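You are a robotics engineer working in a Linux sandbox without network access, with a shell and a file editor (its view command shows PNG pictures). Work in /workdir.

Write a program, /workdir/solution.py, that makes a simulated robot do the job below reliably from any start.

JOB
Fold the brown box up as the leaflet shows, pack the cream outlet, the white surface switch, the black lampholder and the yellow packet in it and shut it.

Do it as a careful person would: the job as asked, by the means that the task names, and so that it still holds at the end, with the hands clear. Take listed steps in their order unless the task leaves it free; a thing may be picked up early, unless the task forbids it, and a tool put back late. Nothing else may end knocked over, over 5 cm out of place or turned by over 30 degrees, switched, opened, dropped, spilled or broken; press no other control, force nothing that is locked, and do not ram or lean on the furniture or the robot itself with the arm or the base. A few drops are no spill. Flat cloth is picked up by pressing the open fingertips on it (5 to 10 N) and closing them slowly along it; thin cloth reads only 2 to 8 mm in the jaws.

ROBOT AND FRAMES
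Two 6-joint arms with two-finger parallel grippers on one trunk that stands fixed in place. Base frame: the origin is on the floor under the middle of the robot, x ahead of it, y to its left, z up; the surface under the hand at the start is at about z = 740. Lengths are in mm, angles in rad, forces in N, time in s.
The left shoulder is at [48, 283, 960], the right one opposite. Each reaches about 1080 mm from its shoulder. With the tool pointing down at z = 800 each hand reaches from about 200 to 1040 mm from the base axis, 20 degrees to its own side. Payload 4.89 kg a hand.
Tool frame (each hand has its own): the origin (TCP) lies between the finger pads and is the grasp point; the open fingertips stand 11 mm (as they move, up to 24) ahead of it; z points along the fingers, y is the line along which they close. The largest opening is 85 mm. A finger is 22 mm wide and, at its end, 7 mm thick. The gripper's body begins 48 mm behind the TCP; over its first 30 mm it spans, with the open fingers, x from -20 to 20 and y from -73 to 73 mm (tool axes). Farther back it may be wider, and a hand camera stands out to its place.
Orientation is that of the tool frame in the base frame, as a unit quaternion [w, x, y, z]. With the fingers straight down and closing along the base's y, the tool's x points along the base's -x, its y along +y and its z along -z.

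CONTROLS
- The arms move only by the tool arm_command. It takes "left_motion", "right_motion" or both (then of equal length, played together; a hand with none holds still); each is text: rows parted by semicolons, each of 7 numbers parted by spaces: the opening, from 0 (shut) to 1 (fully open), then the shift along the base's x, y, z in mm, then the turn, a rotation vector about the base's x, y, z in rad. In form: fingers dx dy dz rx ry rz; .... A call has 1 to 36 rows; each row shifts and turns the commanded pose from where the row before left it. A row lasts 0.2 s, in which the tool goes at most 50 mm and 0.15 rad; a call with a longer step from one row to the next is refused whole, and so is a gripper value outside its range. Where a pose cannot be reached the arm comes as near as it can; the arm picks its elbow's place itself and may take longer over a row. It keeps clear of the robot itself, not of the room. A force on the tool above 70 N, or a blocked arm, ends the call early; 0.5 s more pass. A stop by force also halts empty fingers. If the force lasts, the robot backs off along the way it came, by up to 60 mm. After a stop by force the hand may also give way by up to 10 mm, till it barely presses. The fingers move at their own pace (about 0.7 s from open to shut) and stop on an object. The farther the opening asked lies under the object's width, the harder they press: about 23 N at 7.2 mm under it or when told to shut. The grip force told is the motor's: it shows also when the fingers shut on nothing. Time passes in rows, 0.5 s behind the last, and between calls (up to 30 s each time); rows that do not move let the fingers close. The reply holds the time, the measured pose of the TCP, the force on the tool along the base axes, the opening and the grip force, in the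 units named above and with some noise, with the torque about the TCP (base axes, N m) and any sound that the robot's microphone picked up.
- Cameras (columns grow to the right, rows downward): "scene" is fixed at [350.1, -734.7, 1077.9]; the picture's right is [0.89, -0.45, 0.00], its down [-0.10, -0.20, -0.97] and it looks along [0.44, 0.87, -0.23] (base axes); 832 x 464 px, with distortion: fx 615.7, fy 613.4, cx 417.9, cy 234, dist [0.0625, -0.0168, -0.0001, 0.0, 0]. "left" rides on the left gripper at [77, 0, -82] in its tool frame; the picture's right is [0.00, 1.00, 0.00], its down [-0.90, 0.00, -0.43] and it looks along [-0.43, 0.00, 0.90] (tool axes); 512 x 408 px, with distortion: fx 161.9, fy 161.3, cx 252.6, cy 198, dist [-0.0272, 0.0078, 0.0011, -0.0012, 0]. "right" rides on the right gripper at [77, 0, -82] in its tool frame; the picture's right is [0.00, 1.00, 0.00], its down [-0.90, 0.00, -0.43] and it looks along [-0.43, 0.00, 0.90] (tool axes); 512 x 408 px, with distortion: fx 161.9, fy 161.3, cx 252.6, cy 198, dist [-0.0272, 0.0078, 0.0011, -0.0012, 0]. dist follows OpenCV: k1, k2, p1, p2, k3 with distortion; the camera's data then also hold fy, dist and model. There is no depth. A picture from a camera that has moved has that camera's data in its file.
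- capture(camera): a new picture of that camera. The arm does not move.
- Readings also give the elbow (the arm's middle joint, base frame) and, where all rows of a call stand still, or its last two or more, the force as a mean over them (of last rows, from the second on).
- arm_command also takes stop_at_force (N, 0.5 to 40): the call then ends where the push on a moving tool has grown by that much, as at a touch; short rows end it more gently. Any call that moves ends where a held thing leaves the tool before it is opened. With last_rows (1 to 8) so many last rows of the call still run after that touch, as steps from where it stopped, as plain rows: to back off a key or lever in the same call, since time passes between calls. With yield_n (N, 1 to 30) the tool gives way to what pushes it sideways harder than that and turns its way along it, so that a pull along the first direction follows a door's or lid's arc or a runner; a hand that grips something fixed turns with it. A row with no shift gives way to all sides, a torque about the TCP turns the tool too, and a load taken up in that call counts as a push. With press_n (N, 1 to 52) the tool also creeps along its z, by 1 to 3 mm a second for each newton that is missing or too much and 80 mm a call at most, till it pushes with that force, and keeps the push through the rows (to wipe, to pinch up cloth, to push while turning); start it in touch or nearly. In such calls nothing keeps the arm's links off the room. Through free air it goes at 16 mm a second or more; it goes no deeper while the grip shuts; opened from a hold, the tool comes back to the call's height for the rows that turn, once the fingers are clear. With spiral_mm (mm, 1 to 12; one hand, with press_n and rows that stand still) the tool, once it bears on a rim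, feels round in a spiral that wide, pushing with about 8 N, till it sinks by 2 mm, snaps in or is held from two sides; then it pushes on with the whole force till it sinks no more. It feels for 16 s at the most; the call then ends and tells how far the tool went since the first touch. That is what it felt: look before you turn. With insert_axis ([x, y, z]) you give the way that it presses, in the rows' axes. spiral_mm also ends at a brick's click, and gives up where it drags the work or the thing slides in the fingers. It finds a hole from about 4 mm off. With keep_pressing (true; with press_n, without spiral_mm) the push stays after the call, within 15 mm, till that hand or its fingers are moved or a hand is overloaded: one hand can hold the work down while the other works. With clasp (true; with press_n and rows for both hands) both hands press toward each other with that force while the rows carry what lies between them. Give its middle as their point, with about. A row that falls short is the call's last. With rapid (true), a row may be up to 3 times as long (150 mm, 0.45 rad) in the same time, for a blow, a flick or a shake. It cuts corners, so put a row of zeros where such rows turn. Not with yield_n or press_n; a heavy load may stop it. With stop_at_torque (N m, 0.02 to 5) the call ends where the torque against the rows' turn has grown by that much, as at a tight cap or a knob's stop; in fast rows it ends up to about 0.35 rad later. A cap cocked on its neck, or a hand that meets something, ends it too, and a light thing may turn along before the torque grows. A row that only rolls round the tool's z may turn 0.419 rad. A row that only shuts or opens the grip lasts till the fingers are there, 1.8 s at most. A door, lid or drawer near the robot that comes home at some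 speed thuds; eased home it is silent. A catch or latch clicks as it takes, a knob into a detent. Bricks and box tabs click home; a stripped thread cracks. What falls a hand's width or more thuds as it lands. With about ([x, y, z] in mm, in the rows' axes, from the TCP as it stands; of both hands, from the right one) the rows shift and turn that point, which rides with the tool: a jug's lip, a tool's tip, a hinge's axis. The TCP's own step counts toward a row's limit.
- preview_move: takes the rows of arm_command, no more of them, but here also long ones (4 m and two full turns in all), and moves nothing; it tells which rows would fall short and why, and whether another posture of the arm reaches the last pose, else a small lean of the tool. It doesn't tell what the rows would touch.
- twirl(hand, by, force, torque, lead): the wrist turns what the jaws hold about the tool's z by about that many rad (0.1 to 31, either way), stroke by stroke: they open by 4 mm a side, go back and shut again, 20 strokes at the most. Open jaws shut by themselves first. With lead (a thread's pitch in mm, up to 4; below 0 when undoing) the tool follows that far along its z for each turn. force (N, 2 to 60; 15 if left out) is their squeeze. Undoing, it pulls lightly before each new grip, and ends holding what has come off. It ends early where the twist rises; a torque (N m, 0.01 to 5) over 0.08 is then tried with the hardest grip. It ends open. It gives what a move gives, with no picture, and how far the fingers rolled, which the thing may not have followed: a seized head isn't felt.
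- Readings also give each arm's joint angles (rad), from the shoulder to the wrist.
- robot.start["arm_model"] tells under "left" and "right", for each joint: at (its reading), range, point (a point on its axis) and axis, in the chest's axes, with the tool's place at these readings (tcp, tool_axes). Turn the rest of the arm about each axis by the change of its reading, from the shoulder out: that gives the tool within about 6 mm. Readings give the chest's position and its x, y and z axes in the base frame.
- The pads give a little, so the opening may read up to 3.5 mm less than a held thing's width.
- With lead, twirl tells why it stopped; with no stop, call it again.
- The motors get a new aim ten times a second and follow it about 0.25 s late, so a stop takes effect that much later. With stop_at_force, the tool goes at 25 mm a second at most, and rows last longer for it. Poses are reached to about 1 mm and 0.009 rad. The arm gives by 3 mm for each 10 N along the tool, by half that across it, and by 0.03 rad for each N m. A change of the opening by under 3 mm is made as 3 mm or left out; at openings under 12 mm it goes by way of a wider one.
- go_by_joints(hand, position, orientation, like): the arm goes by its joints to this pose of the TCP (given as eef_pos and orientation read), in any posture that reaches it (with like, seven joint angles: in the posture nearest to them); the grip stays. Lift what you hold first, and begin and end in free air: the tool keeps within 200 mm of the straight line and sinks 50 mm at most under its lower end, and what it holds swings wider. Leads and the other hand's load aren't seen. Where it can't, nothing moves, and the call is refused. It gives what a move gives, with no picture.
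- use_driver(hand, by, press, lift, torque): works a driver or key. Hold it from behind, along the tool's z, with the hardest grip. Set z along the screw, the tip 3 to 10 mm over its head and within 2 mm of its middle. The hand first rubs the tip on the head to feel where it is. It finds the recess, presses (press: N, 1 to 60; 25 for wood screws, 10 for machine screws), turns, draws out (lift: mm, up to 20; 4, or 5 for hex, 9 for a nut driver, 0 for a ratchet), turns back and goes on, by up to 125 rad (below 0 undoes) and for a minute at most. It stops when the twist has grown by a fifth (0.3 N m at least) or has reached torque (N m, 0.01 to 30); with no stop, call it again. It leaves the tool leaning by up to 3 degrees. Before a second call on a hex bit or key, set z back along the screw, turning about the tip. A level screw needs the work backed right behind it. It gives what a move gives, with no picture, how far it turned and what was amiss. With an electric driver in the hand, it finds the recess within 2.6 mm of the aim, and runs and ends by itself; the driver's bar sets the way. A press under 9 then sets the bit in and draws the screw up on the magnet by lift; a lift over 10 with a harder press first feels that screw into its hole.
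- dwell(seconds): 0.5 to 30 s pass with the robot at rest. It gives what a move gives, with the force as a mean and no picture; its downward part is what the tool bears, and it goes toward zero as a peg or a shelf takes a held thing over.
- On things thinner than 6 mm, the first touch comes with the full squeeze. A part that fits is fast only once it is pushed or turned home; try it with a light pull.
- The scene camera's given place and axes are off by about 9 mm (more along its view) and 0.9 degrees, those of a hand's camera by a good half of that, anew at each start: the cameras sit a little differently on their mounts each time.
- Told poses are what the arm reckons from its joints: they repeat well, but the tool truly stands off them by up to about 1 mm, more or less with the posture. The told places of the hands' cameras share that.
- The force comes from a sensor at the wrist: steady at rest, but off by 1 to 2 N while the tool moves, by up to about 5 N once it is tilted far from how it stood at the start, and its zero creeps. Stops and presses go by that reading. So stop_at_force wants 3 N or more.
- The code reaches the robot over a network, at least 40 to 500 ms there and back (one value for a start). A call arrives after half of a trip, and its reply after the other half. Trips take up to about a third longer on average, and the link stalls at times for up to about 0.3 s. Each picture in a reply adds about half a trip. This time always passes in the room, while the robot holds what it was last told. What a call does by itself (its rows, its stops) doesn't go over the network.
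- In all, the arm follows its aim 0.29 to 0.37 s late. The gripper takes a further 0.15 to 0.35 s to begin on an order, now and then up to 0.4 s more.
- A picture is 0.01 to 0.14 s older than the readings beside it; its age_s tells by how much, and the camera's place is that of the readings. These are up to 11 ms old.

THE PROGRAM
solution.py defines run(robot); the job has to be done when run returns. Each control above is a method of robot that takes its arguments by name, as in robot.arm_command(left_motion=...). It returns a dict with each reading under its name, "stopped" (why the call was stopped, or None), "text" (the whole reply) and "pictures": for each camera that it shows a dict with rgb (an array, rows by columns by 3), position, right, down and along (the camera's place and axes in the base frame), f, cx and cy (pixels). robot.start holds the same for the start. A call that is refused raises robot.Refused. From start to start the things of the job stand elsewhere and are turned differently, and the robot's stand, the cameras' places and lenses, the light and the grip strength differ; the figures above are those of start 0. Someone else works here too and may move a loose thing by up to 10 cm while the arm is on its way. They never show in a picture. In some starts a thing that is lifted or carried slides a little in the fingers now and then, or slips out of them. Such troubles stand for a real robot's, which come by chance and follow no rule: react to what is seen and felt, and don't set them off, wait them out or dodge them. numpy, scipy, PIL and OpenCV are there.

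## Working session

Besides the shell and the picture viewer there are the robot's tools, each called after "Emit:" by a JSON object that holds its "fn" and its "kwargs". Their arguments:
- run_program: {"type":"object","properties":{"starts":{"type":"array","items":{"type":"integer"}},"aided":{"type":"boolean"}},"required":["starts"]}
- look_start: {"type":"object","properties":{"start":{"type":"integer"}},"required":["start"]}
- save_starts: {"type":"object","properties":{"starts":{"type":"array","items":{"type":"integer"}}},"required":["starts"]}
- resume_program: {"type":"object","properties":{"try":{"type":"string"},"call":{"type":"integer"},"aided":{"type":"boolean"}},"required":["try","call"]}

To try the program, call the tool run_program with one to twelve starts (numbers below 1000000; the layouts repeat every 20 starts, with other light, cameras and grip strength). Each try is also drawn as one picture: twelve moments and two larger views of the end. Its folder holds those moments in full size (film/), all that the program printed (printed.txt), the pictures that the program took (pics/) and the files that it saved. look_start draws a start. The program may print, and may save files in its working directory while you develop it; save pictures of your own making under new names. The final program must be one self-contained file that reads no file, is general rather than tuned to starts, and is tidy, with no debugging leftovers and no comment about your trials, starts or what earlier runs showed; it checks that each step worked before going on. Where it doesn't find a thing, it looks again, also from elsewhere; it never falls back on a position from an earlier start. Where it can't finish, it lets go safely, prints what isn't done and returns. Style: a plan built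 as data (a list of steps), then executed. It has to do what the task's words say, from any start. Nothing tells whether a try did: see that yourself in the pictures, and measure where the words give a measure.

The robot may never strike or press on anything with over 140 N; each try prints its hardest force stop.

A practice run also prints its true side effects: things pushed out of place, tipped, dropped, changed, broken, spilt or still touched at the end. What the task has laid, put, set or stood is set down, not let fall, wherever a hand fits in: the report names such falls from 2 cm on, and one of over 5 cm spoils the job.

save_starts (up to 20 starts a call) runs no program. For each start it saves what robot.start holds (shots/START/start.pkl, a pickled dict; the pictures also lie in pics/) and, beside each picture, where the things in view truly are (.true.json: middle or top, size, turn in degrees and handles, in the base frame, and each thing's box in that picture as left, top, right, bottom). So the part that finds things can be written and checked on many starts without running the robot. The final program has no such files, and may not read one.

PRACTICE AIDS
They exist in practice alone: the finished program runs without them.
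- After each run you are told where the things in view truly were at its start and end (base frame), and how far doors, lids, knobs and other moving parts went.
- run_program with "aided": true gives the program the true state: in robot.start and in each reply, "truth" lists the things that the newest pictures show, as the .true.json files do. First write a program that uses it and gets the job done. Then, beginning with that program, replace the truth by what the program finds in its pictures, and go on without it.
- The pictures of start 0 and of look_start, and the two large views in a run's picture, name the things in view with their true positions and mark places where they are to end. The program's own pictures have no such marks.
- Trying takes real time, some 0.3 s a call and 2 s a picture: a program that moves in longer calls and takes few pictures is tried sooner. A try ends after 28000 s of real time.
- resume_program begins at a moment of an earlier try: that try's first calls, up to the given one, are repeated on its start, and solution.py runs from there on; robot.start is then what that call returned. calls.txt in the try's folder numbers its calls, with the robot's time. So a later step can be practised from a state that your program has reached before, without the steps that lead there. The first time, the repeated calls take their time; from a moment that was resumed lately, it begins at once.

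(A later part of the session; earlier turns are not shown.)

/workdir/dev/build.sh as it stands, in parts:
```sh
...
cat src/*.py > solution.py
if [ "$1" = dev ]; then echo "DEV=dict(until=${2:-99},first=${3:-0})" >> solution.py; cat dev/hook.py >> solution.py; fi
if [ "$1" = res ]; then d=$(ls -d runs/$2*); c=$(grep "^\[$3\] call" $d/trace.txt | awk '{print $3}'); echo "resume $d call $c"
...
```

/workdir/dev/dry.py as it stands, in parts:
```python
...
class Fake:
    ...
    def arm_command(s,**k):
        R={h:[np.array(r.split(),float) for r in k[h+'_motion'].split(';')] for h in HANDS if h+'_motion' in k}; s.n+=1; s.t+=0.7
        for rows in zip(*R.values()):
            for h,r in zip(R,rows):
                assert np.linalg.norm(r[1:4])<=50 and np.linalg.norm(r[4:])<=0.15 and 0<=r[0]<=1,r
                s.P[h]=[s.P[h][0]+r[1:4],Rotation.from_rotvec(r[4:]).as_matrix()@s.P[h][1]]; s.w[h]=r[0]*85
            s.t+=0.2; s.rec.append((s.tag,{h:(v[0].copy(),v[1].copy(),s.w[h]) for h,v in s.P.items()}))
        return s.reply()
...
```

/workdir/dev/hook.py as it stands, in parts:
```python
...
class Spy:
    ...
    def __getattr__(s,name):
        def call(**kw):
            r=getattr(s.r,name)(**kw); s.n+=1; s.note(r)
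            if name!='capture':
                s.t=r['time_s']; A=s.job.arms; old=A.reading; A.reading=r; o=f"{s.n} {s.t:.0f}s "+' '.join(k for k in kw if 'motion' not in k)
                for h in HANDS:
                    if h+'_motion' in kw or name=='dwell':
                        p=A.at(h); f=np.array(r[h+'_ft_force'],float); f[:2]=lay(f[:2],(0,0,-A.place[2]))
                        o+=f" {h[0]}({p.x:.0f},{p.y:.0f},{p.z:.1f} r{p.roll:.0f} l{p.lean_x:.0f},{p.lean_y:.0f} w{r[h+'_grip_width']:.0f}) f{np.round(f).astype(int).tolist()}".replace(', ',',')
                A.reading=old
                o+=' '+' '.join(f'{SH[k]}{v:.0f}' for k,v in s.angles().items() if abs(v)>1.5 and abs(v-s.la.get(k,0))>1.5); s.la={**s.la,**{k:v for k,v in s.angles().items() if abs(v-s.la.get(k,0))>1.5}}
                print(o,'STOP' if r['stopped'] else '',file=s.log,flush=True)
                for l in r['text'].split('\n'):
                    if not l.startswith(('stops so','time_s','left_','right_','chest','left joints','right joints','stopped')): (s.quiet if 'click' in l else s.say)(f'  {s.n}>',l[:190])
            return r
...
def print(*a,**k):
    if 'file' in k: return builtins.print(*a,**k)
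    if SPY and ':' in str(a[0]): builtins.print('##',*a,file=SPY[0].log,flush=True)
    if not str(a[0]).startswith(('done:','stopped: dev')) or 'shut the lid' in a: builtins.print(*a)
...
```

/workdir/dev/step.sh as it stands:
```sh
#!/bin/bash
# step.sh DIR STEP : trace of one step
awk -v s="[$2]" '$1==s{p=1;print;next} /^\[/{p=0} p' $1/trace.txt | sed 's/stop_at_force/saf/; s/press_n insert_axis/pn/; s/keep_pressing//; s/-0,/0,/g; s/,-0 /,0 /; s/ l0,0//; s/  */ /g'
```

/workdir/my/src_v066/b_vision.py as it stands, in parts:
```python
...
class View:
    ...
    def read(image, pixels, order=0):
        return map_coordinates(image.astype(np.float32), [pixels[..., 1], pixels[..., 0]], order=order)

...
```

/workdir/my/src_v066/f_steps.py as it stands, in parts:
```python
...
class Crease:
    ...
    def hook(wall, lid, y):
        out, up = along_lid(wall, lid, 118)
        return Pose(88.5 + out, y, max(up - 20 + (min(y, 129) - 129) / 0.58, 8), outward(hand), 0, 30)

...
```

Emit:
{"fn": "run_program", "kwargs": {"starts": [303,309,315,319,304,314,307,312], "aided": true}}

```text
start 303: the program ran to its end; ended at 1406 s after 661 calls; force stops 0; side effects: none; picture: runs/067_start303/film.png
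truly, at the start (base frame, mm): brown box middle [683.0, 255.0, 741.0], turned -106.0 degrees; cream outlet middle [698.0, -27.0, 765.0], turned -21.0 degrees; brown box inside top [684.0, 255.0, 743.0], turned -106.0 degrees; white surface switch middle [784.0, -59.0, 763.0], turned -21.0 degrees; black lampholder middle [660.0, -125.0, 766.0], turned -21.0 degrees; yellow packet middle [746.0, -158.0, 761.0], turned -21.0 degrees; brown box left side middle [716.0, 367.0, 741.0], turned to 0.0 degrees (shut 90.0, open 0.0); brown box left front ear middle [612.0, 397.0, 741.0], turned to -0.0 degrees (shut 90.0, open 0.0); brown box front wall middle [581.0, 285.0, 741.0], turned to -0.0 degrees (shut 90.0, open 0.0); brown box wall top middle [554.0, 293.0, 741.0], turned to -0.0 degrees (shut 90.0, open 0.0); brown box left back ear middle [817.0, 337.0, 741.0], turned to 0.0 degrees (shut 90.0, open 0.0); brown box inner wall middle [528.0, 301.0, 741.0], turned to -0.0 degrees (shut 90.0, open 0.0); brown box back wall middle [785.0, 225.0, 741.0], turned to -0.0 degrees (shut 90.0, open 0.0); brown box right side middle [650.0, 144.0, 741.0], turned to 0.0 degrees (shut 90.0, open 0.0); brown box right front ear middle [547.0, 174.0, 741.0], turned to -0.0 degrees (shut 90.0, open 0.0); small black board middle [722.0, -90.0, 745.0], turned -21.0 degrees
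truly, at the end (base frame, mm): brown box middle [583.0, 178.0, 741.0], turned -88.0 degrees; brown box left lid wing middle [583.0, 265.0, 771.0], turned to 90.1 degrees (shut 90.0, open 0.0); brown box right lid wing middle [588.0, 92.0, 771.0], turned to 91.7 degrees (shut 90.0, open 0.0); brown box left side middle [580.0, 270.0, 766.0], turned to 89.2 degrees (shut 90.0, open 0.0); brown box right side middle [586.0, 86.0, 766.0], turned to 89.2 degrees (shut 90.0, open 0.0); brown box right front ear middle [507.0, 113.0, 766.0], turned to 89.6 degrees (shut 90.0, open 0.0); brown box wall top middle [505.0, 176.0, 791.0], turned to 87.4 degrees (shut 90.0, open 0.0); brown box lid middle [589.0, 178.0, 790.0], turned to 90.4 degrees (shut 90.0, open 0.0); brown box lid flap middle [512.0, 176.0, 770.0], turned to 89.7 degrees (shut 90.0, open 0.0); brown box inner wall middle [509.0, 176.0, 767.0], turned to 91.8 degrees (shut 90.0, open 0.0); brown box front wall middle [502.0, 176.0, 766.0], turned to 89.4 degrees (shut 90.0, open 0.0); brown box back wall middle [665.0, 181.0, 766.0], turned to 89.7 degrees (shut 90.0, open 0.0); small black board middle [722.0, -90.0, 745.0], turned -21.0 degrees
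truly, parts that move: brown box left side turns from 90 (shut) to 0 (open) degrees: 0 at the start, 0 to 135.1 on the way, 89.2 at the end; brown box left front ear turns from 90 (shut) to 0 (open) degrees: -0 at the start, -1.6 to 155 on the way, 89.6 at the end; brown box front wall turns from 90 (shut) to 0 (open) degrees: -0 at the start, -0 to 91.4 on the way, 89.4 at the end; brown box wall top turns from 90 (shut) to 0 (open) degrees: -0 at the start, -1.2 to 97.2 on the way, 87.4 at the end; brown box left back ear turns from 90 (shut) to 0 (open) degrees: 0 at the start, -1.6 to 154.9 on the way, 89.6 at the end; brown box inner wall turns from 90 (shut) to 0 (open) degrees: -0 at the start, -1.8 to 108.6 on the way, 91.8 at the end; brown box back wall turns from 90 (shut) to 0 (open) degrees: -0 at the start, -0 to 90.5 on the way, 89.7 at the end; brown box right side turns from 90 (shut) to 0 (open) degrees: 0 at the start, 0 to 132.2 on the way, 89.2 at the end
survey [682.7 255.6 -16.4] err [-0.3  0.6 -0.4] edge 475 board [720. -89. -20.]
done: shut the lid

start 309: the program ran to its end; ended at 1665 s after 663 calls; force stops 0; side effects: none; picture: runs/067_start309/film.png
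truly, at the start (base frame, mm): brown box middle [683.0, 150.0, 741.0], turned -120.0 degrees; cream outlet middle [712.0, -235.0, 765.0], turned 168.0 degrees; brown box inside top [685.0, 150.0, 743.0], turned -120.0 degrees; white surface switch middle [622.0, -216.0, 763.0], turned 168.0 degrees; black lampholder middle [734.0, -133.0, 766.0], turned 168.0 degrees; yellow packet middle [644.0, -113.0, 761.0], turned 168.0 degrees; small black board middle [678.0, -177.0, 745.0], turned 168.0 degrees; brown box right front ear middle [532.0, 104.0, 741.0], turned to -0.0 degrees (shut 90.0, open 0.0); brown box wall top middle [567.0, 217.0, 741.0], turned to -0.0 degrees (shut 90.0, open 0.0); brown box inner wall middle [543.0, 231.0, 741.0], turned to -0.0 degrees (shut 90.0, open 0.0); brown box front wall middle [591.0, 203.0, 741.0], turned to -0.0 degrees (shut 90.0, open 0.0); brown box right back ear middle [717.0, -3.0, 741.0], turned to 0.0 degrees (shut 90.0, open 0.0); brown box right side middle [625.0, 50.0, 741.0], turned to 0.0 degrees (shut 90.0, open 0.0); brown box left front ear middle [648.0, 305.0, 741.0], turned to -0.0 degrees (shut 90.0, open 0.0); brown box right lid wing middle [813.0, -46.0, 741.0], turned to 0.0 degrees (shut 90.0, open 0.0); brown box left side middle [741.0, 251.0, 741.0], turned to 0.0 degrees (shut 90.0, open 0.0)
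truly, at the end (base frame, mm): brown box middle [555.0, 92.0, 741.0], turned -80.0 degrees; brown box left lid wing middle [543.0, 178.0, 771.0], turned to 90.1 degrees (shut 90.0, open 0.0); brown box right lid wing middle [572.0, 7.0, 771.0], turned to 91.0 degrees (shut 90.0, open 0.0); brown box left side middle [540.0, 182.0, 766.0], turned to 89.2 degrees (shut 90.0, open 0.0); brown box right side middle [571.0, 1.0, 766.0], turned to 89.2 degrees (shut 90.0, open 0.0); brown box wall top middle [478.0, 78.0, 791.0], turned to 88.1 degrees (shut 90.0, open 0.0); brown box lid middle [561.0, 92.0, 790.0], turned to 90.6 degrees (shut 90.0, open 0.0); brown box lid flap middle [485.0, 80.0, 770.0], turned to 89.5 degrees (shut 90.0, open 0.0); brown box inner wall middle [482.0, 79.0, 767.0], turned to 91.0 degrees (shut 90.0, open 0.0); brown box front wall middle [475.0, 78.0, 766.0], turned to 89.4 degrees (shut 90.0, open 0.0); brown box back wall middle [636.0, 105.0, 766.0], turned to 89.6 degrees (shut 90.0, open 0.0); small black board middle [678.0, -177.0, 745.0], turned 168.0 degrees
truly, parts that move: brown box right front ear turns from 90 (shut) to 0 (open) degrees: -0 at the start, -0 to 156 on the way, 89.6 at the end; brown box wall top turns from 90 (shut) to 0 (open) degrees: -0 at the start, -0.3 to 95.2 on the way, 88.1 at the end; brown box inner wall turns from 90 (shut) to 0 (open) degrees: -0 at the start, -0.8 to 108.8 on the way, 91 at the end; brown box front wall turns from 90 (shut) to 0 (open) degrees: -0 at the start, -0 to 92.2 on the way, 89.4 at the end; brown box right back ear turns from 90 (shut) to 0 (open) degrees: 0 at the start, 0 to 156.4 on the way, 89.7 at the end; brown box right side turns from 90 (shut) to 0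 (open) degrees: 0 at the start, 0 to 129.8 on the way, 89.2 at the end; brown box left front ear turns from 90 (shut) to 0 (open) degrees: -0 at the start, -0.3 to 157.9 on the way, 89.6 at the end; brown box right lid wing turns from 90 (shut) to 0 (open) degrees: 0 at the start, 0 to 152.3 on the way, 91 at the end
survey [682.8 150.5 -30. ] err [-0.2  0.5  0. ] edge 427 board [ 677. -176.  -12.]
done: shut the lid

start 315: the program ran to its end; ended at 1570 s after 645 calls; force stops 0; side effects: none; picture: runs/067_start315/film.png
truly, at the start (base frame, mm): brown box middle [674.0, 127.0, 741.0], turned -117.0 degrees; cream outlet middle [730.0, -135.0, 765.0], turned -90.0 degrees; brown box inside top [676.0, 126.0, 743.0], turned -117.0 degrees; white surface switch middle [730.0, -227.0, 763.0], turned -90.0 degrees; black lampholder middle [625.0, -135.0, 766.0], turned -90.0 degrees; yellow packet middle [625.0, -227.0, 761.0], turned -90.0 degrees; small black board middle [680.0, -180.0, 745.0], turned -90.0 degrees; brown box front wall middle [580.0, 176.0, 741.0], turned to -0.0 degrees (shut 90.0, open 0.0); brown box wall top middle [555.0, 188.0, 741.0], turned to -0.0 degrees (shut 90.0, open 0.0); brown box left front ear middle [631.0, 279.0, 741.0], turned to -0.0 degrees (shut 90.0, open 0.0); brown box inner wall middle [530.0, 201.0, 741.0], turned to -0.0 degrees (shut 90.0, open 0.0); brown box left side middle [727.0, 231.0, 741.0], turned to 0.0 degrees (shut 90.0, open 0.0); brown box right front ear middle [526.0, 73.0, 741.0], turned to -0.0 degrees (shut 90.0, open 0.0); brown box right side middle [621.0, 24.0, 741.0], turned to 0.0 degrees (shut 90.0, open 0.0); brown box right back ear middle [716.0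, -24.0, 741.0], turned to 0.0 degrees (shut 90.0, open 0.0); brown box back wall middle [769.0, 79.0, 741.0], turned to -0.0 degrees (shut 90.0, open 0.0)
truly, at the end (base frame, mm): brown box middle [609.0, 100.0, 741.0], turned -81.0 degrees; brown box left lid wing middle [597.0, 187.0, 771.0], turned to 89.5 degrees (shut 90.0, open 0.0); brown box right lid wing middle [624.0, 15.0, 771.0], turned to 91.5 degrees (shut 90.0, open 0.0); brown box left side middle [594.0, 191.0, 766.0], turned to 89.2 degrees (shut 90.0, open 0.0); brown box right side middle [623.0, 10.0, 766.0], turned to 89.2 degrees (shut 90.0, open 0.0); brown box wall top middle [531.0, 88.0, 791.0], turned to 87.3 degrees (shut 90.0, open 0.0); brown box lid middle [614.0, 101.0, 790.0], turned to 90.6 degrees (shut 90.0, open 0.0); brown box lid flap middle [538.0, 89.0, 770.0], turned to 89.5 degrees (shut 90.0, open 0.0); brown box inner wall middle [535.0, 89.0, 767.0], turned to 91.8 degrees (shut 90.0, open 0.0); brown box front wall middle [528.0, 88.0, 766.0], turned to 89.4 degrees (shut 90.0, open 0.0); small black board middle [680.0, -180.0, 745.0], turned -90.0 degrees; brown box back wall middle [689.0, 113.0, 766.0], turned to 89.6 degrees (shut 90.0, open 0.0)
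truly, parts that move: brown box front wall turns from 90 (shut) to 0 (open) degrees: -0 at the start, -0 to 92.1 on the way, 89.4 at the end; brown box wall top turns from 90 (shut) to 0 (open) degrees: -0 at the start, -0.6 to 96.2 on the way, 87.3 at the end; brown box left front ear turns from 90 (shut) to 0 (open) degrees: -0 at the start, -0.7 to 154.8 on the way, 89.6 at the end; brown box inner wall turns from 90 (shut) to 0 (open) degrees: -0 at the start, -1 to 108.8 on the way, 91.8 at the end; brown box left side turns from 90 (shut) to 0 (open) degrees: 0 at the start, 0 to 134.6 on the way, 89.2 at the end; brown box right front ear turns from 90 (shut) to 0 (open) degrees: -0 at the start, -0 to 158.2 on the way, 89.6 at the end; brown box right side turns from 90 (shut) to 0 (open) degrees: 0 at the start, 0 to 130.9 on the way, 89.2 at the end; brown box right back ear turns from 90 (shut) to 0 (open) degrees: 0 at the start, 0 to 156.3 on the way, 89.6 at the end
survey [673.9 128.5 -27. ] err [-0.1  1.5  0. ] edge 475 board [ 681.  -177.   -89.6]
done: shut the lid

start 319: the program ran to its end; ended at 1715 s after 714 calls; force stops 0; side effects: none; picture: runs/067_start319/film.png
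truly, at the start (base frame, mm): brown box middle [603.0, 178.0, 741.0], turned 18.0 degrees; cream outlet middle [555.0, -231.0, 765.0], turned 86.0 degrees; brown box inside top [602.0, 180.0, 743.0], turned 18.0 degrees; white surface switch middle [562.0, -139.0, 763.0], turned 86.0 degrees; black lampholder middle [660.0, -239.0, 766.0], turned 86.0 degrees; yellow packet middle [666.0, -147.0, 761.0], turned 86.0 degrees; brown box right back ear middle [680.0, 315.0, 741.0], turned to 0.0 degrees (shut 90.0, open 0.0); brown box back wall middle [570.0, 279.0, 741.0], turned to -0.0 degrees (shut 90.0, open 0.0); brown box right side middle [713.0, 214.0, 741.0], turned to 0.0 degrees (shut 90.0, open 0.0); brown box right lid wing middle [638.0, 411.0, 741.0], turned to 0.0 degrees (shut 90.0, open 0.0); brown box lid middle [538.0, 375.0, 741.0], turned to -0.0 degrees (shut 90.0, open 0.0); small black board middle [608.0, -190.0, 745.0], turned 86.0 degrees; brown box left back ear middle [460.0, 243.0, 741.0], turned to 0.0 degrees (shut 90.0, open 0.0); brown box right front ear middle [747.0, 112.0, 741.0], turned to -0.0 degrees (shut 90.0, open 0.0); brown box front wall middle [636.0, 77.0, 741.0], turned to -0.0 degrees (shut 90.0, open 0.0); brown box left side middle [492.0, 142.0, 741.0], turned to 0.0 degrees (shut 90.0, open 0.0)
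truly, at the end (base frame, mm): brown box middle [551.0, 158.0, 741.0], turned -84.0 degrees; brown box left lid wing middle [544.0, 244.0, 772.0], turned to 90.7 degrees (shut 90.0, open 0.0); brown box right lid wing middle [562.0, 72.0, 772.0], turned to 92.8 degrees (shut 90.0, open 0.0); brown box left side middle [541.0, 249.0, 766.0], turned to 89.2 degrees (shut 90.0, open 0.0); brown box right side middle [560.0, 66.0, 766.0], turned to 89.2 degrees (shut 90.0, open 0.0); brown box wall top middle [472.0, 149.0, 791.0], turned to 89.3 degrees (shut 90.0, open 0.0); brown box lid middle [556.0, 158.0, 790.0], turned to 90.7 degrees (shut 90.0, open 0.0); brown box lid flap middle [480.0, 150.0, 770.0], turned to 89.3 degrees (shut 90.0, open 0.0); brown box front wall middle [469.0, 149.0, 766.0], turned to 89.4 degrees (shut 90.0, open 0.0); brown box back wall middle [632.0, 166.0, 766.0], turned to 89.3 degrees (shut 90.0, open 0.0); small black board middle [608.0, -190.0, 745.0], turned 86.0 degrees
truly, parts that move: brown box right back ear turns from 90 (shut) to 0 (open) degrees: 0 at the start, -1.6 to 154.4 on the way, 89.5 at the end; brown box back wall turns from 90 (shut) to 0 (open) degrees: -0 at the start, -0 to 90.5 on the way, 89.3 at the end; brown box right side turns from 90 (shut) to 0 (open) degrees: 0 at the start, 0 to 135.1 on the way, 89.2 at the end; brown box right lid wing turns from 90 (shut) to 0 (open) degrees: 0 at the start, 0 to 155.1 on the way, 92.8 at the end; brown box lid turns from 90 (shut) to 0 (open) degrees: -0 at the start, -0 to 90.7 on the way, 90.7 at the end; brown box left back ear turns from 90 (shut) to 0 (open) degrees: 0 at the start, -1 to 157.6 on the way, 89.5 at the end; brown box right front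 ear turns from 90 (shut) to 0 (open) degrees: -0 at the start, -1.6 to 156.9 on the way, 89.6 at the end; brown box front wall turns from 90 (shut) to 0 (open) degrees: -0 at the start, -0 to 91.4 on the way, 89.4 at the end
survey [603.7 178.  108.1] err [ 0.8 -0.3  0.1] edge 423 board [ 609.  -190.    86.4]
pack the cream outlet: the cream outlet has slipped out of the jaws
pack the cream outlet: the cream outlet has slipped out of the jaws
done: shut the lid

start 304: the program ran to its end; ended at 1415 s after 641 calls; force stops 0; side effects: none; picture: runs/067_start304/film.png
truly, at the start (base frame, mm): brown box middle [495.0, 105.0, 741.0], turned -93.0 degrees; cream outlet middle [559.0, -235.0, 765.0], turned -136.0 degrees; brown box inside top [497.0, 105.0, 743.0], turned -93.0 degrees; white surface switch middle [493.0, -299.0, 763.0], turned -136.0 degrees; black lampholder middle [486.0, -160.0, 766.0], turned -136.0 degrees; yellow packet middle [420.0, -224.0, 761.0], turned -136.0 degrees; brown box back wall middle [602.0, 99.0, 741.0], turned to -0.0 degrees (shut 90.0, open 0.0); brown box left back ear middle [608.0, 215.0, 741.0], turned to 0.0 degrees (shut 90.0, open 0.0); brown box left side middle [502.0, 221.0, 741.0], turned to 0.0 degrees (shut 90.0, open 0.0); brown box right back ear middle [594.0, -17.0, 741.0], turned to 0.0 degrees (shut 90.0, open 0.0); brown box right side middle [488.0, -11.0, 741.0], turned to 0.0 degrees (shut 90.0, open 0.0); white face plate middle [590.0, -595.0, 757.0], turned -90.0 degrees; brown box lid middle [702.0, 93.0, 741.0], turned to -0.0 degrees (shut 90.0, open 0.0); brown box front wall middle [389.0, 112.0, 741.0], turned to -0.0 degrees (shut 90.0, open 0.0); brown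 box left lid wing middle [712.0, 198.0, 741.0], turned to 0.0 degrees (shut 90.0, open 0.0); brown box wall top middle [362.0, 113.0, 741.0], turned to -0.0 degrees (shut 90.0, open 0.0)
truly, at the end (base frame, mm): brown box middle [436.0, 63.0, 741.0], turned -78.0 degrees; brown box right lid wing middle [456.0, -20.0, 772.0], turned to 94.0 degrees (shut 90.0, open 0.0); brown box left lid wing middle [420.0, 149.0, 772.0], turned to 89.6 degrees (shut 90.0, open 0.0); brown box right side middle [455.0, -26.0, 766.0], turned to 89.2 degrees (shut 90.0, open 0.0); brown box left side middle [417.0, 153.0, 766.0], turned to 89.2 degrees (shut 90.0, open 0.0); brown box left front ear middle [346.0, 108.0, 766.0], turned to 89.6 degrees (shut 90.0, open 0.0); brown box wall top middle [359.0, 47.0, 791.0], turned to 88.7 degrees (shut 90.0, open 0.0); brown box lid middle [441.0, 65.0, 790.0], turned to 90.3 degrees (shut 90.0, open 0.0); brown box lid flap middle [366.0, 49.0, 770.0], turned to 89.8 degrees (shut 90.0, open 0.0); brown box front wall middle [356.0, 47.0, 766.0], turned to 89.4 degrees (shut 90.0, open 0.0); small black board middle [492.0, -231.0, 745.0], turned -136.0 degrees; brown box back wall middle [516.0, 80.0, 766.0], turned to 89.7 degrees (shut 90.0, open 0.0)
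truly, parts that move: brown box back wall turns from 90 (shut) to 0 (open) degrees: -0 at the start, -0 to 90.5 on the way, 89.7 at the end; brown box left back ear turns from 90 (shut) to 0 (open) degrees: 0 at the start, 0 to 156 on the way, 89.6 at the end; brown box left side turns from 90 (shut) to 0 (open) degrees: 0 at the start, 0 to 134.1 on the way, 89.2 at the end; brown box right back ear turns from 90 (shut) to 0 (open) degrees: 0 at the start, 0 to 157 on the way, 89.6 at the end; brown box right side turns from 90 (shut) to 0 (open) degrees: 0 at the start, 0 to 133.7 on the way, 89.2 at the end; brown box lid turns from 90 (shut) to 0 (open) degrees: -0 at the start, -0 to 90.3 on the way, 90.3 at the end; brown box front wall turns from 90 (shut) to 0 (open) degrees: -0 at the start, -0 to 92.1 on the way, 89.4 at the end; brown box left lid wing turns from 90 (shut) to 0 (open) degrees: 0 at the start, 0 to 155 on the way, 89.6 at the end
survey [495.1 105.7  -3.4] err [-0.3  0.3 -0.4] edge 275 board [ 492.  -230.    44.4]
done: shut the lid

start 314: the program ran to its end; ended at 1497 s after 719 calls; force stops 1, the hardest at 70 N; side effects: none; picture: runs/067_start314/film.png
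truly, at the start (base frame, mm): brown box middle [462.0, 131.0, 741.0], turned -102.0 degrees; cream outlet middle [492.0, -157.0, 765.0], turned -17.0 degrees; brown box inside top [464.0, 131.0, 743.0], turned -102.0 degrees; white surface switch middle [581.0, -183.0, 763.0], turned -17.0 degrees; black lampholder middle [463.0, -257.0, 766.0], turned -17.0 degrees; yellow packet middle [551.0, -284.0, 761.0], turned -17.0 degrees; small black board middle [521.0, -217.0, 745.0], turned -17.0 degrees; brown box left side middle [486.0, 245.0, 741.0], turned to 0.0 degrees (shut 90.0, open 0.0); brown box left back ear middle [590.0, 222.0, 741.0], turned to 0.0 degrees (shut 90.0, open 0.0); brown box back wall middle [566.0, 109.0, 741.0], turned to -0.0 degrees (shut 90.0, open 0.0); brown box left lid wing middle [690.0, 190.0, 741.0], turned to 0.0 degrees (shut 90.0, open 0.0); brown box left front ear middle [381.0, 267.0, 741.0], turned to -0.0 degrees (shut 90.0, open 0.0); brown box lid middle [665.0, 88.0, 741.0], turned to -0.0 degrees (shut 90.0, open 0.0); brown box front wall middle [358.0, 153.0, 741.0], turned to -0.0 degrees (shut 90.0, open 0.0); brown box right side middle [438.0, 17.0, 741.0], turned to 0.0 degrees (shut 90.0, open 0.0); brown box right back ear middle [541.0, -4.0, 741.0], turned to 0.0 degrees (shut 90.0, open 0.0)
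truly, at the end (base frame, mm): brown box middle [413.0, 95.0, 741.0], turned -79.0 degrees; brown box left lid wing middle [399.0, 181.0, 771.0], turned to 90.0 degrees (shut 90.0, open 0.0); brown box right lid wing middle [430.0, 11.0, 771.0], turned to 93.4 degrees (shut 90.0, open 0.0); brown box left side middle [396.0, 186.0, 766.0], turned to 89.2 degrees (shut 90.0, open 0.0); brown box right side middle [429.0, 5.0, 766.0], turned to 89.2 degrees (shut 90.0, open 0.0); brown box wall top middle [335.0, 81.0, 791.0], turned to 89.2 degrees (shut 90.0, open 0.0); brown box lid middle [418.0, 96.0, 790.0], turned to 90.6 degrees (shut 90.0, open 0.0); brown box lid flap middle [343.0, 82.0, 770.0], turned to 89.5 degrees (shut 90.0, open 0.0); brown box front wall middle [332.0, 80.0, 766.0], turned to 89.4 degrees (shut 90.0, open 0.0); brown box back wall middle [493.0, 110.0, 766.0], turned to 89.6 degrees (shut 90.0, open 0.0); small black board middle [521.0, -218.0, 745.0], turned -17.0 degrees
truly, parts that move: brown box left side turns from 90 (shut) to 0 (open) degrees: 0 at the start, 0 to 134.2 on the way, 89.2 at the end; brown box left back ear turns from 90 (shut) to 0 (open) degrees: 0 at the start, -0.2 to 157.1 on the way, 89.6 at the end; brown box back wall turns from 90 (shut) to 0 (open) degrees: -0 at the start, -0 to 90.5 on the way, 89.6 at the end; brown box left lid wing turns from 90 (shut) to 0 (open) degrees: 0 at the start, 0 to 156.7 on the way, 90 at the end; brown box left front ear turns from 90 (shut) to 0 (open) degrees: -0 at the start, -0.2 to 156.2 on the way, 89.6 at the end; brown box lid turns from 90 (shut) to 0 (open) degrees: -0 at the start, -0.1 to 90.6 on the way, 90.6 at the end; brown box front wall turns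 from 90 (shut) to 0 (open) degrees: -0 at the start, -0 to 92.2 on the way, 89.4 at the end; brown box right side turns from 90 (shut) to 0 (open) degrees: 0 at the start, 0 to 134.1 on the way, 89.2 at the end
survey [461.7 130.9 -12.2] err [-0.3 -0.5 -0.2] edge 275 board [ 524. -216.  -16.]
turn in the right ears: stopped in row 3 (left hand): the force on the tool passed its limit at 70 N (the readings are from after the stop); the commanded pose is now the measured one
roll in the inner wall: the inner wall jams in the jaws
done: shut the lid

start 307: the program ran to its end; ended at 1390 s after 642 calls; force stops 0; side effects: none; picture: runs/067_start307/film.png
truly, at the start (base frame, mm): brown box middle [503.0, 207.0, 741.0], turned -81.0 degrees; cream outlet middle [558.0, -167.0, 765.0], turned -159.0 degrees; brown box inside top [505.0, 207.0, 743.0], turned -81.0 degrees; white surface switch middle [472.0, -200.0, 763.0], turned -159.0 degrees; black lampholder middle [521.0, -69.0, 766.0], turned -159.0 degrees; yellow packet middle [435.0, -102.0, 761.0], turned -159.0 degrees; brown box back wall middle [608.0, 223.0, 741.0], turned to -0.0 degrees (shut 90.0, open 0.0); brown box right side middle [521.0, 92.0, 741.0], turned to 0.0 degrees (shut 90.0, open 0.0); brown box front wall middle [398.0, 190.0, 741.0], turned to -0.0 degrees (shut 90.0, open 0.0); brown box right back ear middle [626.0, 109.0, 741.0], turned to 0.0 degrees (shut 90.0, open 0.0); brown box left side middle [485.0, 321.0, 741.0], turned to 0.0 degrees (shut 90.0, open 0.0); card box leaflet middle [824.0, -172.0, 873.0], turned -100.0 degrees; brown box wall top middle [371.0, 185.0, 741.0], turned to -0.0 degrees (shut 90.0, open 0.0); brown box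 left back ear middle [589.0, 338.0, 741.0], turned to 0.0 degrees (shut 90.0, open 0.0); brown box right front ear middle [415.0, 75.0, 741.0], turned to -0.0 degrees (shut 90.0, open 0.0); brown box inner wall middle [343.0, 181.0, 741.0], turned to -0.0 degrees (shut 90.0, open 0.0)
truly, at the end (base frame, mm): brown box middle [465.0, 155.0, 741.0], turned -77.0 degrees; brown box left lid wing middle [448.0, 240.0, 771.0], turned to 90.0 degrees (shut 90.0, open 0.0); brown box right lid wing middle [486.0, 71.0, 771.0], turned to 92.1 degrees (shut 90.0, open 0.0); brown box left side middle [445.0, 245.0, 766.0], turned to 89.2 degrees (shut 90.0, open 0.0); brown box right side middle [485.0, 65.0, 766.0], turned to 89.2 degrees (shut 90.0, open 0.0); brown box wall top middle [388.0, 138.0, 791.0], turned to 89.1 degrees (shut 90.0, open 0.0); brown box lid middle [470.0, 156.0, 790.0], turned to 90.5 degrees (shut 90.0, open 0.0); brown box lid flap middle [396.0, 140.0, 770.0], turned to 89.6 degrees (shut 90.0, open 0.0); brown box front wall middle [385.0, 137.0, 766.0], turned to 89.4 degrees (shut 90.0, open 0.0); small black board middle [499.0, -137.0, 745.0], turned -159.0 degrees; brown box back wall middle [545.0, 173.0, 766.0], turned to 89.7 degrees (shut 90.0, open 0.0); card box leaflet middle [824.0, -172.0, 873.0], turned -100.0 degrees
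truly, parts that move: brown box back wall turns from 90 (shut) to 0 (open) degrees: -0 at the start, -0 to 90.5 on the way, 89.7 at the end; brown box right side turns from 90 (shut) to 0 (open) degrees: 0 at the start, 0 to 130.9 on the way, 89.2 at the end; brown box front wall turns from 90 (shut) to 0 (open) degrees: -0 at the start, -0 to 92 on the way, 89.4 at the end; brown box right back ear turns from 90 (shut) to 0 (open) degrees: 0 at the start, 0 to 158.5 on the way, 89.6 at the end; brown box left side turns from 90 (shut) to 0 (open) degrees: 0 at the start, 0 to 134.5 on the way, 89.2 at the end; brown box wall top turns from 90 (shut) to 0 (open) degrees: -0 at the start, -0 to 96.7 on the way, 89.1 at the end; brown box left back ear turns from 90 (shut) to 0 (open) degrees: 0 at the start, -0.6 to 155.7 on the way, 89.6 at the end; brown box right front ear turns from 90 (shut) to 0 (open) degrees: -0 at the start, -0 to 156.2 on the way, 89.6 at the end
survey [502.8 205.6   9. ] err [-0.2 -1.  -0. ] edge 327 board [ 500. -136.   20.]
done: shut the lid

start 312: the program ran to its end; ended at 1424 s after 675 calls; force stops 0; side effects: none; picture: runs/067_start312/film.png
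truly, at the start (base frame, mm): brown box middle [548.0, 36.0, 741.0], turned -91.0 degrees; cream outlet middle [510.0, -324.0, 765.0], turned 80.0 degrees; brown box inside top [550.0, 36.0, 743.0], turned -91.0 degrees; white surface switch middle [526.0, -234.0, 763.0], turned 80.0 degrees; black lampholder middle [613.0, -343.0, 766.0], turned 80.0 degrees; yellow packet middle [629.0, -252.0, 761.0], turned 80.0 degrees; small black board middle [567.0, -289.0, 745.0], turned 80.0 degrees; brown box left side middle [551.0, 152.0, 741.0], turned to 0.0 degrees (shut 90.0, open 0.0); brown box left front ear middle [444.0, 155.0, 741.0], turned to -0.0 degrees (shut 90.0, open 0.0); brown box left back ear middle [657.0, 149.0, 741.0], turned to 0.0 degrees (shut 90.0, open 0.0); brown box front wall middle [442.0, 39.0, 741.0], turned to -0.0 degrees (shut 90.0, open 0.0); brown box back wall middle [654.0, 33.0, 741.0], turned to -0.0 degrees (shut 90.0, open 0.0); brown box wall top middle [414.0, 39.0, 741.0], turned to -0.0 degrees (shut 90.0, open 0.0); brown box inner wall middle [387.0, 40.0, 741.0], turned to -0.0 degrees (shut 90.0, open 0.0); brown box right side middle [545.0, -80.0, 741.0], turned to 0.0 degrees (shut 90.0, open 0.0); white face plate middle [690.0, -645.0, 757.0], turned -90.0 degrees
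truly, at the end (base frame, mm): brown box middle [504.0, 34.0, 741.0], turned -83.0 degrees; brown box left lid wing middle [495.0, 121.0, 771.0], turned to 89.7 degrees (shut 90.0, open 0.0); brown box right lid wing middle [517.0, -51.0, 771.0], turned to 92.8 degrees (shut 90.0, open 0.0); brown box left side middle [493.0, 126.0, 766.0], turned to 89.2 degrees (shut 90.0, open 0.0); brown box right side middle [516.0, -57.0, 766.0], turned to 89.2 degrees (shut 90.0, open 0.0); brown box left front ear middle [419.0, 86.0, 766.0], turned to 89.6 degrees (shut 90.0, open 0.0); brown box wall top middle [426.0, 24.0, 791.0], turned to 89.4 degrees (shut 90.0, open 0.0); brown box lid middle [509.0, 35.0, 790.0], turned to 90.6 degrees (shut 90.0, open 0.0); brown box lid flap middle [434.0, 25.0, 769.0], turned to 89.5 degrees (shut 90.0, open 0.0); brown box front wall middle [423.0, 24.0, 766.0], turned to 89.4 degrees (shut 90.0, open 0.0); brown box back wall middle [585.0, 45.0, 766.0], turned to 89.8 degrees (shut 90.0, open 0.0); small black board middle [567.0, -289.0, 745.0], turned 80.0 degrees
truly, parts that move: brown box left side turns from 90 (shut) to 0 (open) degrees: 0 at the start, 0 to 134 on the way, 89.2 at the end; brown box left front ear turns from 90 (shut) to 0 (open) degrees: -0 at the start, -0 to 155.6 on the way, 89.6 at the end; brown box left back ear turns from 90 (shut) to 0 (open) degrees: 0 at the start, 0 to 156.4 on the way, 89.6 at the end; brown box front wall turns from 90 (shut) to 0 (open) degrees: -0 at the start, -0 to 92 on the way, 89.4 at the end; brown box back wall turns from 90 (shut) to 0 (open) degrees: -0 at the start, -0 to 90.5 on the way, 89.8 at the end; brown box wall top turns from 90 (shut) to 0 (open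) degrees: -0 at the start, -0 to 97.2 on the way, 89.4 at the end; brown box inner wall turns from 90 (shut) to 0 (open) degrees: -0 at the start, -0 to 108.6 on the way, 89.7 at the end; brown box right side turns from 90 (shut) to 0 (open) degrees: 0 at the start, 0 to 133.9 on the way, 89.2 at the end
survey [547.6  35.8  -1.4] err [-0.4  0.1 -0.4] edge 375 board [ 566. -286.   80.]
done: shut the lid
```

```bash
cd /workdir; dev/step.sh runs/067_start314 3 | cut -c1-150 | head -24; echo; dev/step.sh runs/067_start314 5 | cut -c1-150 | head -44
```

```text
[3] call 134 295s margin 12
135 299s l(0,120,129.4 r-90 w60) f[-1,0,0] r(0,-135,129.9 r-0 l0,-12 w40) f[0,0,0] 
136 300s l(-1,55,129.6 r-90 w60) f[0,0,-1] 
137 302s l(0,56,65.2 r-90 w60) f[0,0,1] 
138 305s saf l(1,55,12.3 r-90 w60) f[0,0,0] 
139 307s saf l(1,55,3.7 r-90 w60) f[0,0,1] STOP
140 309s pn l(2,55,1.1 r-90 w66) f[-4,0,36] 
141 312s r(-135,-135,130.1 r0 l0,-12 w40) f[-1,-1,0] 
 143 at [463.7 134. -12.5] moved [ 0.7 -1.1 -0.1] err [ 0.9 -0.8 -0.5] c0.000 0s
144 314s r(-135,-137,70.4 r-0 l0,-12 w22) f[-2,-1,0] 
145 317s saf r(-135,-137,11.2 r-0 l0,-12 w22) f[-2,-1,0] 
146 319s r(-135,-128,11.1 r-0 l0,-12 w50) f[-1,-1,0] Rf6 
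147 324s r(-56,-85,9.0 r0 w50) f[-2,0,0] Rf138 
148 328s r(-56,-85,9.0 r0 w18) f[0,-1,-1] Rs87 Rf157 
149 330s r(-56,-84,9.6 r0 w50) f[-1,0,0] Rs79 Rf137 
150 332s r(-75,-85,90.3 r0 w50) f[-1,0,-1] Rs70 Rf89 
151 334s r(135,-137,70.1 r0 l0,-12 w22) f[-2,-1,0] 
152 337s saf r(135,-136,11.1 r0 l0,-12 w22) f[-1,-1,0] 
153 338s r(135,-128,11.2 r0 l0,-12 w50) f[-1,-1,1] Rs76 Rb8 
154 344s r(55,-85,9.8 r-0 w50) f[1,0,1] Rs80 Rb138 
155 345s r(55,-85,8.7 r-0 w19) f[0,-1,-1] Rs87 Rb159 STOP
156 348s r(56,-84,9.1 r-0 w19) f[-1,-1,1] 
157 350s r(56,-85,9.0 r-0 w50) f[-1,0,0] Rs79 Rb139 
158 351s r(59,-84,19.1 r-0 w50) f[1,0,0] Rs71 Rb133 STOP

[5] call 228 497s margin 25
229 502s l(44,129,130.8 r-90 l-10,0 w42) f[-1,0,0] r(46,-120,129.9 r135 w30) f[-1,0,0] 
230 503s r(44,-30,129.7 r135 w30) f[0,-2,1] 
231 505s r(45,-30,65.1 r135 w30) f[-1,-1,0] 
232 508s saf r(46,-31,12.5 r135 w30) f[-1,-1,1] 
233 510s saf r(46,-30,3.7 r135 w30) f[0,-1,2] STOP
234 512s pn r(46,-30,3.0 r135 w33) f[-4,-6,34] 
235 514s l(-170,130,129.7 r-90 l-10,0 w42) f[0,0,0] 
236 516s l(-169,30,130.9 r-90 l-10,0 w42) f[0,0,0] 
 238 at [527.9 151.2 -6.6] moved [0.6 1. 0. ] err [ 0.9 0.2 -0.4] Rs80/72 c0.000 1s
239 518s l(-169,30,113.2 r-90 l-10,0 w42) f[0,0,0] 
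240 519s l(-169,30,61.6 r-90 l-10,0 w42) f[0,-1,0] 
241 523s l(-82,30,57.1 r-90 l-30,0 w42) f[-2,0,1] F83 T61 I5 Rs73 Lf92 Rf100 
242 526s l(-62,30,48.4 r-90 l-30,0 w57) f[-2,-2,6] F92 I12 Ls82 Rs78 Lf106 Rf116 
243 527s l(-62,31,43.2 r-90 l-28,0 w59) f[-1,0,14] I22 Rs82 Rf119 
244 530s l(-62,30,37.6 r-90 l-25,0 w54) f[-1,0,12] T75 Ls88 Rs90 Rf121 
245 532s l(-60,30,36.4 r-90 l-22,0 w52) f[4,3,26] 
246 534s l(-61,30,39.2 r-90 l-19,0 w47) f[-8,-1,6] STOP
247 536s l(-59,30,36.2 r-90 l-17,0 w53) f[3,1,36] I25 Rf120 
## roll in the inner wall: the inner wall jams in the jaws
248 537s l(-64,30,89.1 r-90 l-15,0 w43) f[-1,-1,0] F62 T49 I10 Ls80 Rs80 Lf88 Rf90 STOP
249 538s l(-59,31,130.2 r-90 l-17,0 w43) f[-1,0,0] F52 T46 
250 539s l(-59,120,129.7 r-90 l-17,0 w43) f[0,-1,0] 
251 543s l(54,121,130.0 r-0 w0) f[-1,0,0] 
252 544s r(44,-31,82.7 r135 w29) f[-1,-1,0] STOP
253 545s r(46,-30,130.2 r135 w29) f[0,0,0] 
254 546s r(46,-120,129.9 r135 w29) f[-1,-1,0] 
255 552s r(54,-121,129.9 r-0 w0) f[0,-1,0] 
258 553s l(-10,80,129.9 r-0 w0) f[0,0,0] r(-9,-80,130.0 r0 l0,0 w0) f[0,0,0] 
 260 at [528. 151.1 -6.5] moved [ 0. -0.1 0.2] err [ 0.3 0.1 -0.2] Rs89/80 Ls89/80 F52/52 T67/46 I-14/10 c0.000 9s
261 567s l(45,130,130.0 r-90 l-10,0 w42) f[-1,0,0] r(45,-119,129.7 r135 w30) f[-1,0,1] 
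262 569s r(45,-30,129.8 r135 w30) f[0,-1,0] 
263 570s r(45,-30,64.6 r135 w30) f[0,0,0] 
264 573s saf r(45,-30,13.3 r135 w30) f[0,-1,0] 
265 575s saf r(46,-30,4.0 r135 w30) f[-1,-1,1] STOP
266 577s pn r(46,-29,3.0 r135 w33) f[-5,-3,35] 
267 579s l(-169,130,129.3 r-90 l-10,0 w42) f[0,0,0] 
268 580s l(-170,30,130.5 r-90 l-10,0 w42) f[-1,0,0] 
 270 at [528.5 151.6 -6.4] moved [0.5 0.5 0.1] err [ 0.4 0.4 -0.2] T67/46 I-14/10 c0.000 1s
271 582s l(-170,29,114.1 r-90 l-10,0 w42) f[0,0,0] 
272 584s l(-169,31,62.0 r-90 l-10,0 w42) f[0,0,1] 
273 588s l(-82,31,56.9 r-90 l-30,0 w42) f[-1,1,1] F86 T52 Lf93 Rf93 
274 590s l(-63,31,47.3 r-90 l-30,0 w57) f[-2,-1,6] F92 T55 I22 Ls82 Rs82 Lf102 Rf102 
275 592s l(-62,31,40.1 r-90 l-27,0 w57) f[-2,1,7] T65 I27 Ls85 Rs85 
```

View /workdir/runs/067_start314/film.png

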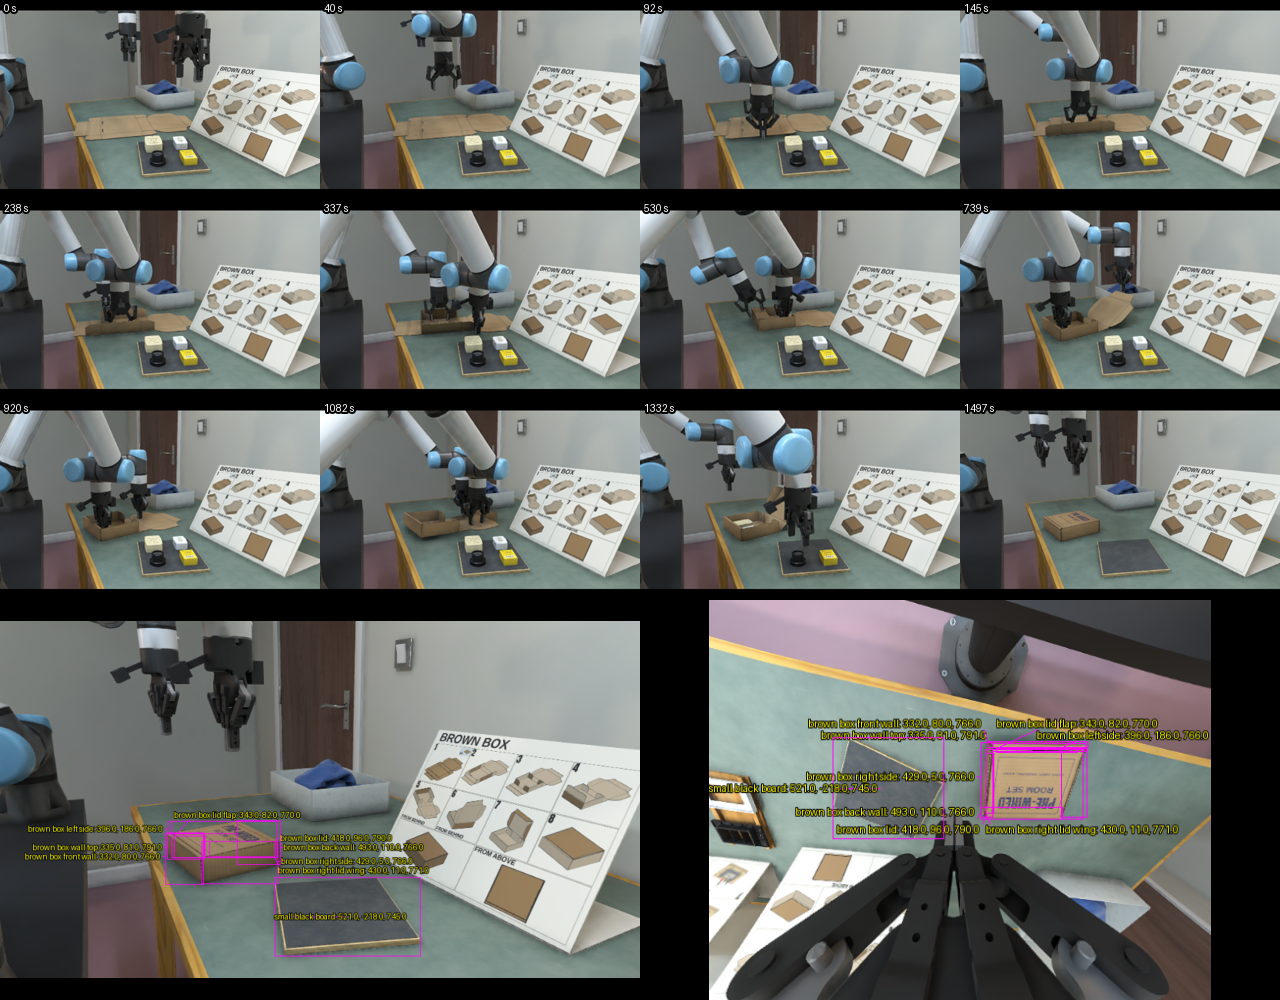

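```bash
cd /workdir && dev/step.sh runs/067_start314 3 | cut -c1-150 | sed -n 24,34p; grep -E "^ *15[3-9]" runs/067_start314/calls.txt | cut -c1-260; for r in runs/06[17]*; do echo -n "$r: "; for s in 2 3; do dev/step.sh $r $s | grep -o "[LR]s[0-9]*" | tail -4 | tr '\n' ' '; echo -n "| "; done; dev/step.sh $r 5 | grep -v " pn \|saf" | grep -o " l([^)]*) f\[[^]]*\]" | sed 's/.*,//; s/\]//' | sort -n | tail -1; done
```

```text
158 351s r(59,-84,19.1 r-0 w50) f[1,0,0] Rs71 Rb133 STOP
## turn in the right ears: stopped in row 3 (left hand): the force on the tool passed its limit at 70 N (the readings are from after the stop); the co
159 352s r(59,-85,129.7 r-0 w50) f[-1,0,0] Rb90 
160 354s r(59,-120,129.7 r-0 w50) f[0,0,0] 
161 355s r(60,-119,130.6 r-0 w0) f[-1,-1,1] 
162 357s l(2,55,127.5 r-90 w58) f[0,0,-1] 
163 358s l(1,120,129.5 r-90 w58) f[0,-1,0] 
164 362s l(61,120,129.7 r0 w0) f[-1,0,-1] 
167 363s l(-5,80,130.1 r0 w0) f[0,0,0] r(-6,-80,130.3 r-0 l0,0 w0) f[-1,0,0] 
 169 at [464.8 133.9 -12.2] moved [ 1.1 -0.1 0.3] err [ 0.4 -0.3 -0.2] Rs80/70 Rf89/89 Rb91/90 c0.000 4s
## done: turn in the right ears
153 338.5 s arm_command
154 343.8 s arm_command
155 345.1 s arm_command
156 347.9 s arm_command
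157 349.8 s arm_command
158 350.9 s arm_command
159 352.4 s arm_command
runs/061_start100: Ls81 Ls73 Ls92 Ls80 | Rs81 Rs73 Rs92 Rs80 | 31
runs/061_start101: Ls81 Ls74 Ls92 Ls80 | Rs79 Rs72 Rs92 Rs79 | 16
runs/061_start106: Ls80 Ls74 Ls92 Ls80 | Rs80 Rs73 Rs92 Rs79 | 31
runs/061_start111: Ls79 Ls71 Ls92 Ls79 | Rs80 Rs74 Rs92 Rs80 | 26
runs/067_start303: Ls81 Ls74 Ls92 Ls81 | Rs78 Rs69 Rs92 Rs79 | 17
runs/067_start304: Ls80 Ls73 Ls92 Ls80 | Rs80 Rs73 Rs92 Rs80 | 17
runs/067_start307: Ls81 Ls74 Ls92 Ls80 | Rs78 Rs69 Rs92 Rs78 | 20
runs/067_start309: Ls80 Ls74 Ls92 Ls80 | Rs77 Rs70 Rs92 Rs77 | 22
runs/067_start312: Ls81 Ls73 Ls92 Ls80 | Rs80 Rs74 Rs92 Rs80 | 19
runs/067_start314: Ls81 Ls74 Ls92 Ls80 | Rs87 Rs79 Rs71 Rs80 | 36
runs/067_start315: Ls81 Ls74 Ls92 Ls80 | Rs79 Rs72 Rs92 Rs78 | 22
runs/067_start319: Ls81 Ls74 Ls92 Ls80 | Rs80 Rs74 Rs92 Rs81 | 10
```

```bash
cd /workdir && python - <<'EOF'
s=open('dev/hook.py').read()
s=s.replace("""                A.reading=old
""","""                    elif np.linalg.norm(r[h+'_ft_force'])>5: o+=f" [{h[0]}{np.linalg.norm(r[h+'_ft_force']):.0f}]"
                A.reading=old
""")
open('dev/hook.py','w').write(s)
EOF
cat > solution.py <<'EOF'
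import numpy as np
def run(robot):
    def p(r): print(r['time_s'],r['left_eef_pos'],r['left_ft_force'],r['left_grip_width'],r['right_ft_force'],r['stopped'])
    p(robot.start)
    for i in range(4): p(robot.arm_command(right_motion="0.588 0 0 0 0 0 0"))
    for i in range(4): p(robot.arm_command(right_motion="0.588 4 -1 16 0 0 0"))
    print(robot.start['left_elbow'],robot.start['right_elbow'],robot.start['left_joint angles'] if 'left_joint angles' in robot.start else '')
EOF
```

```text
(no output)
```

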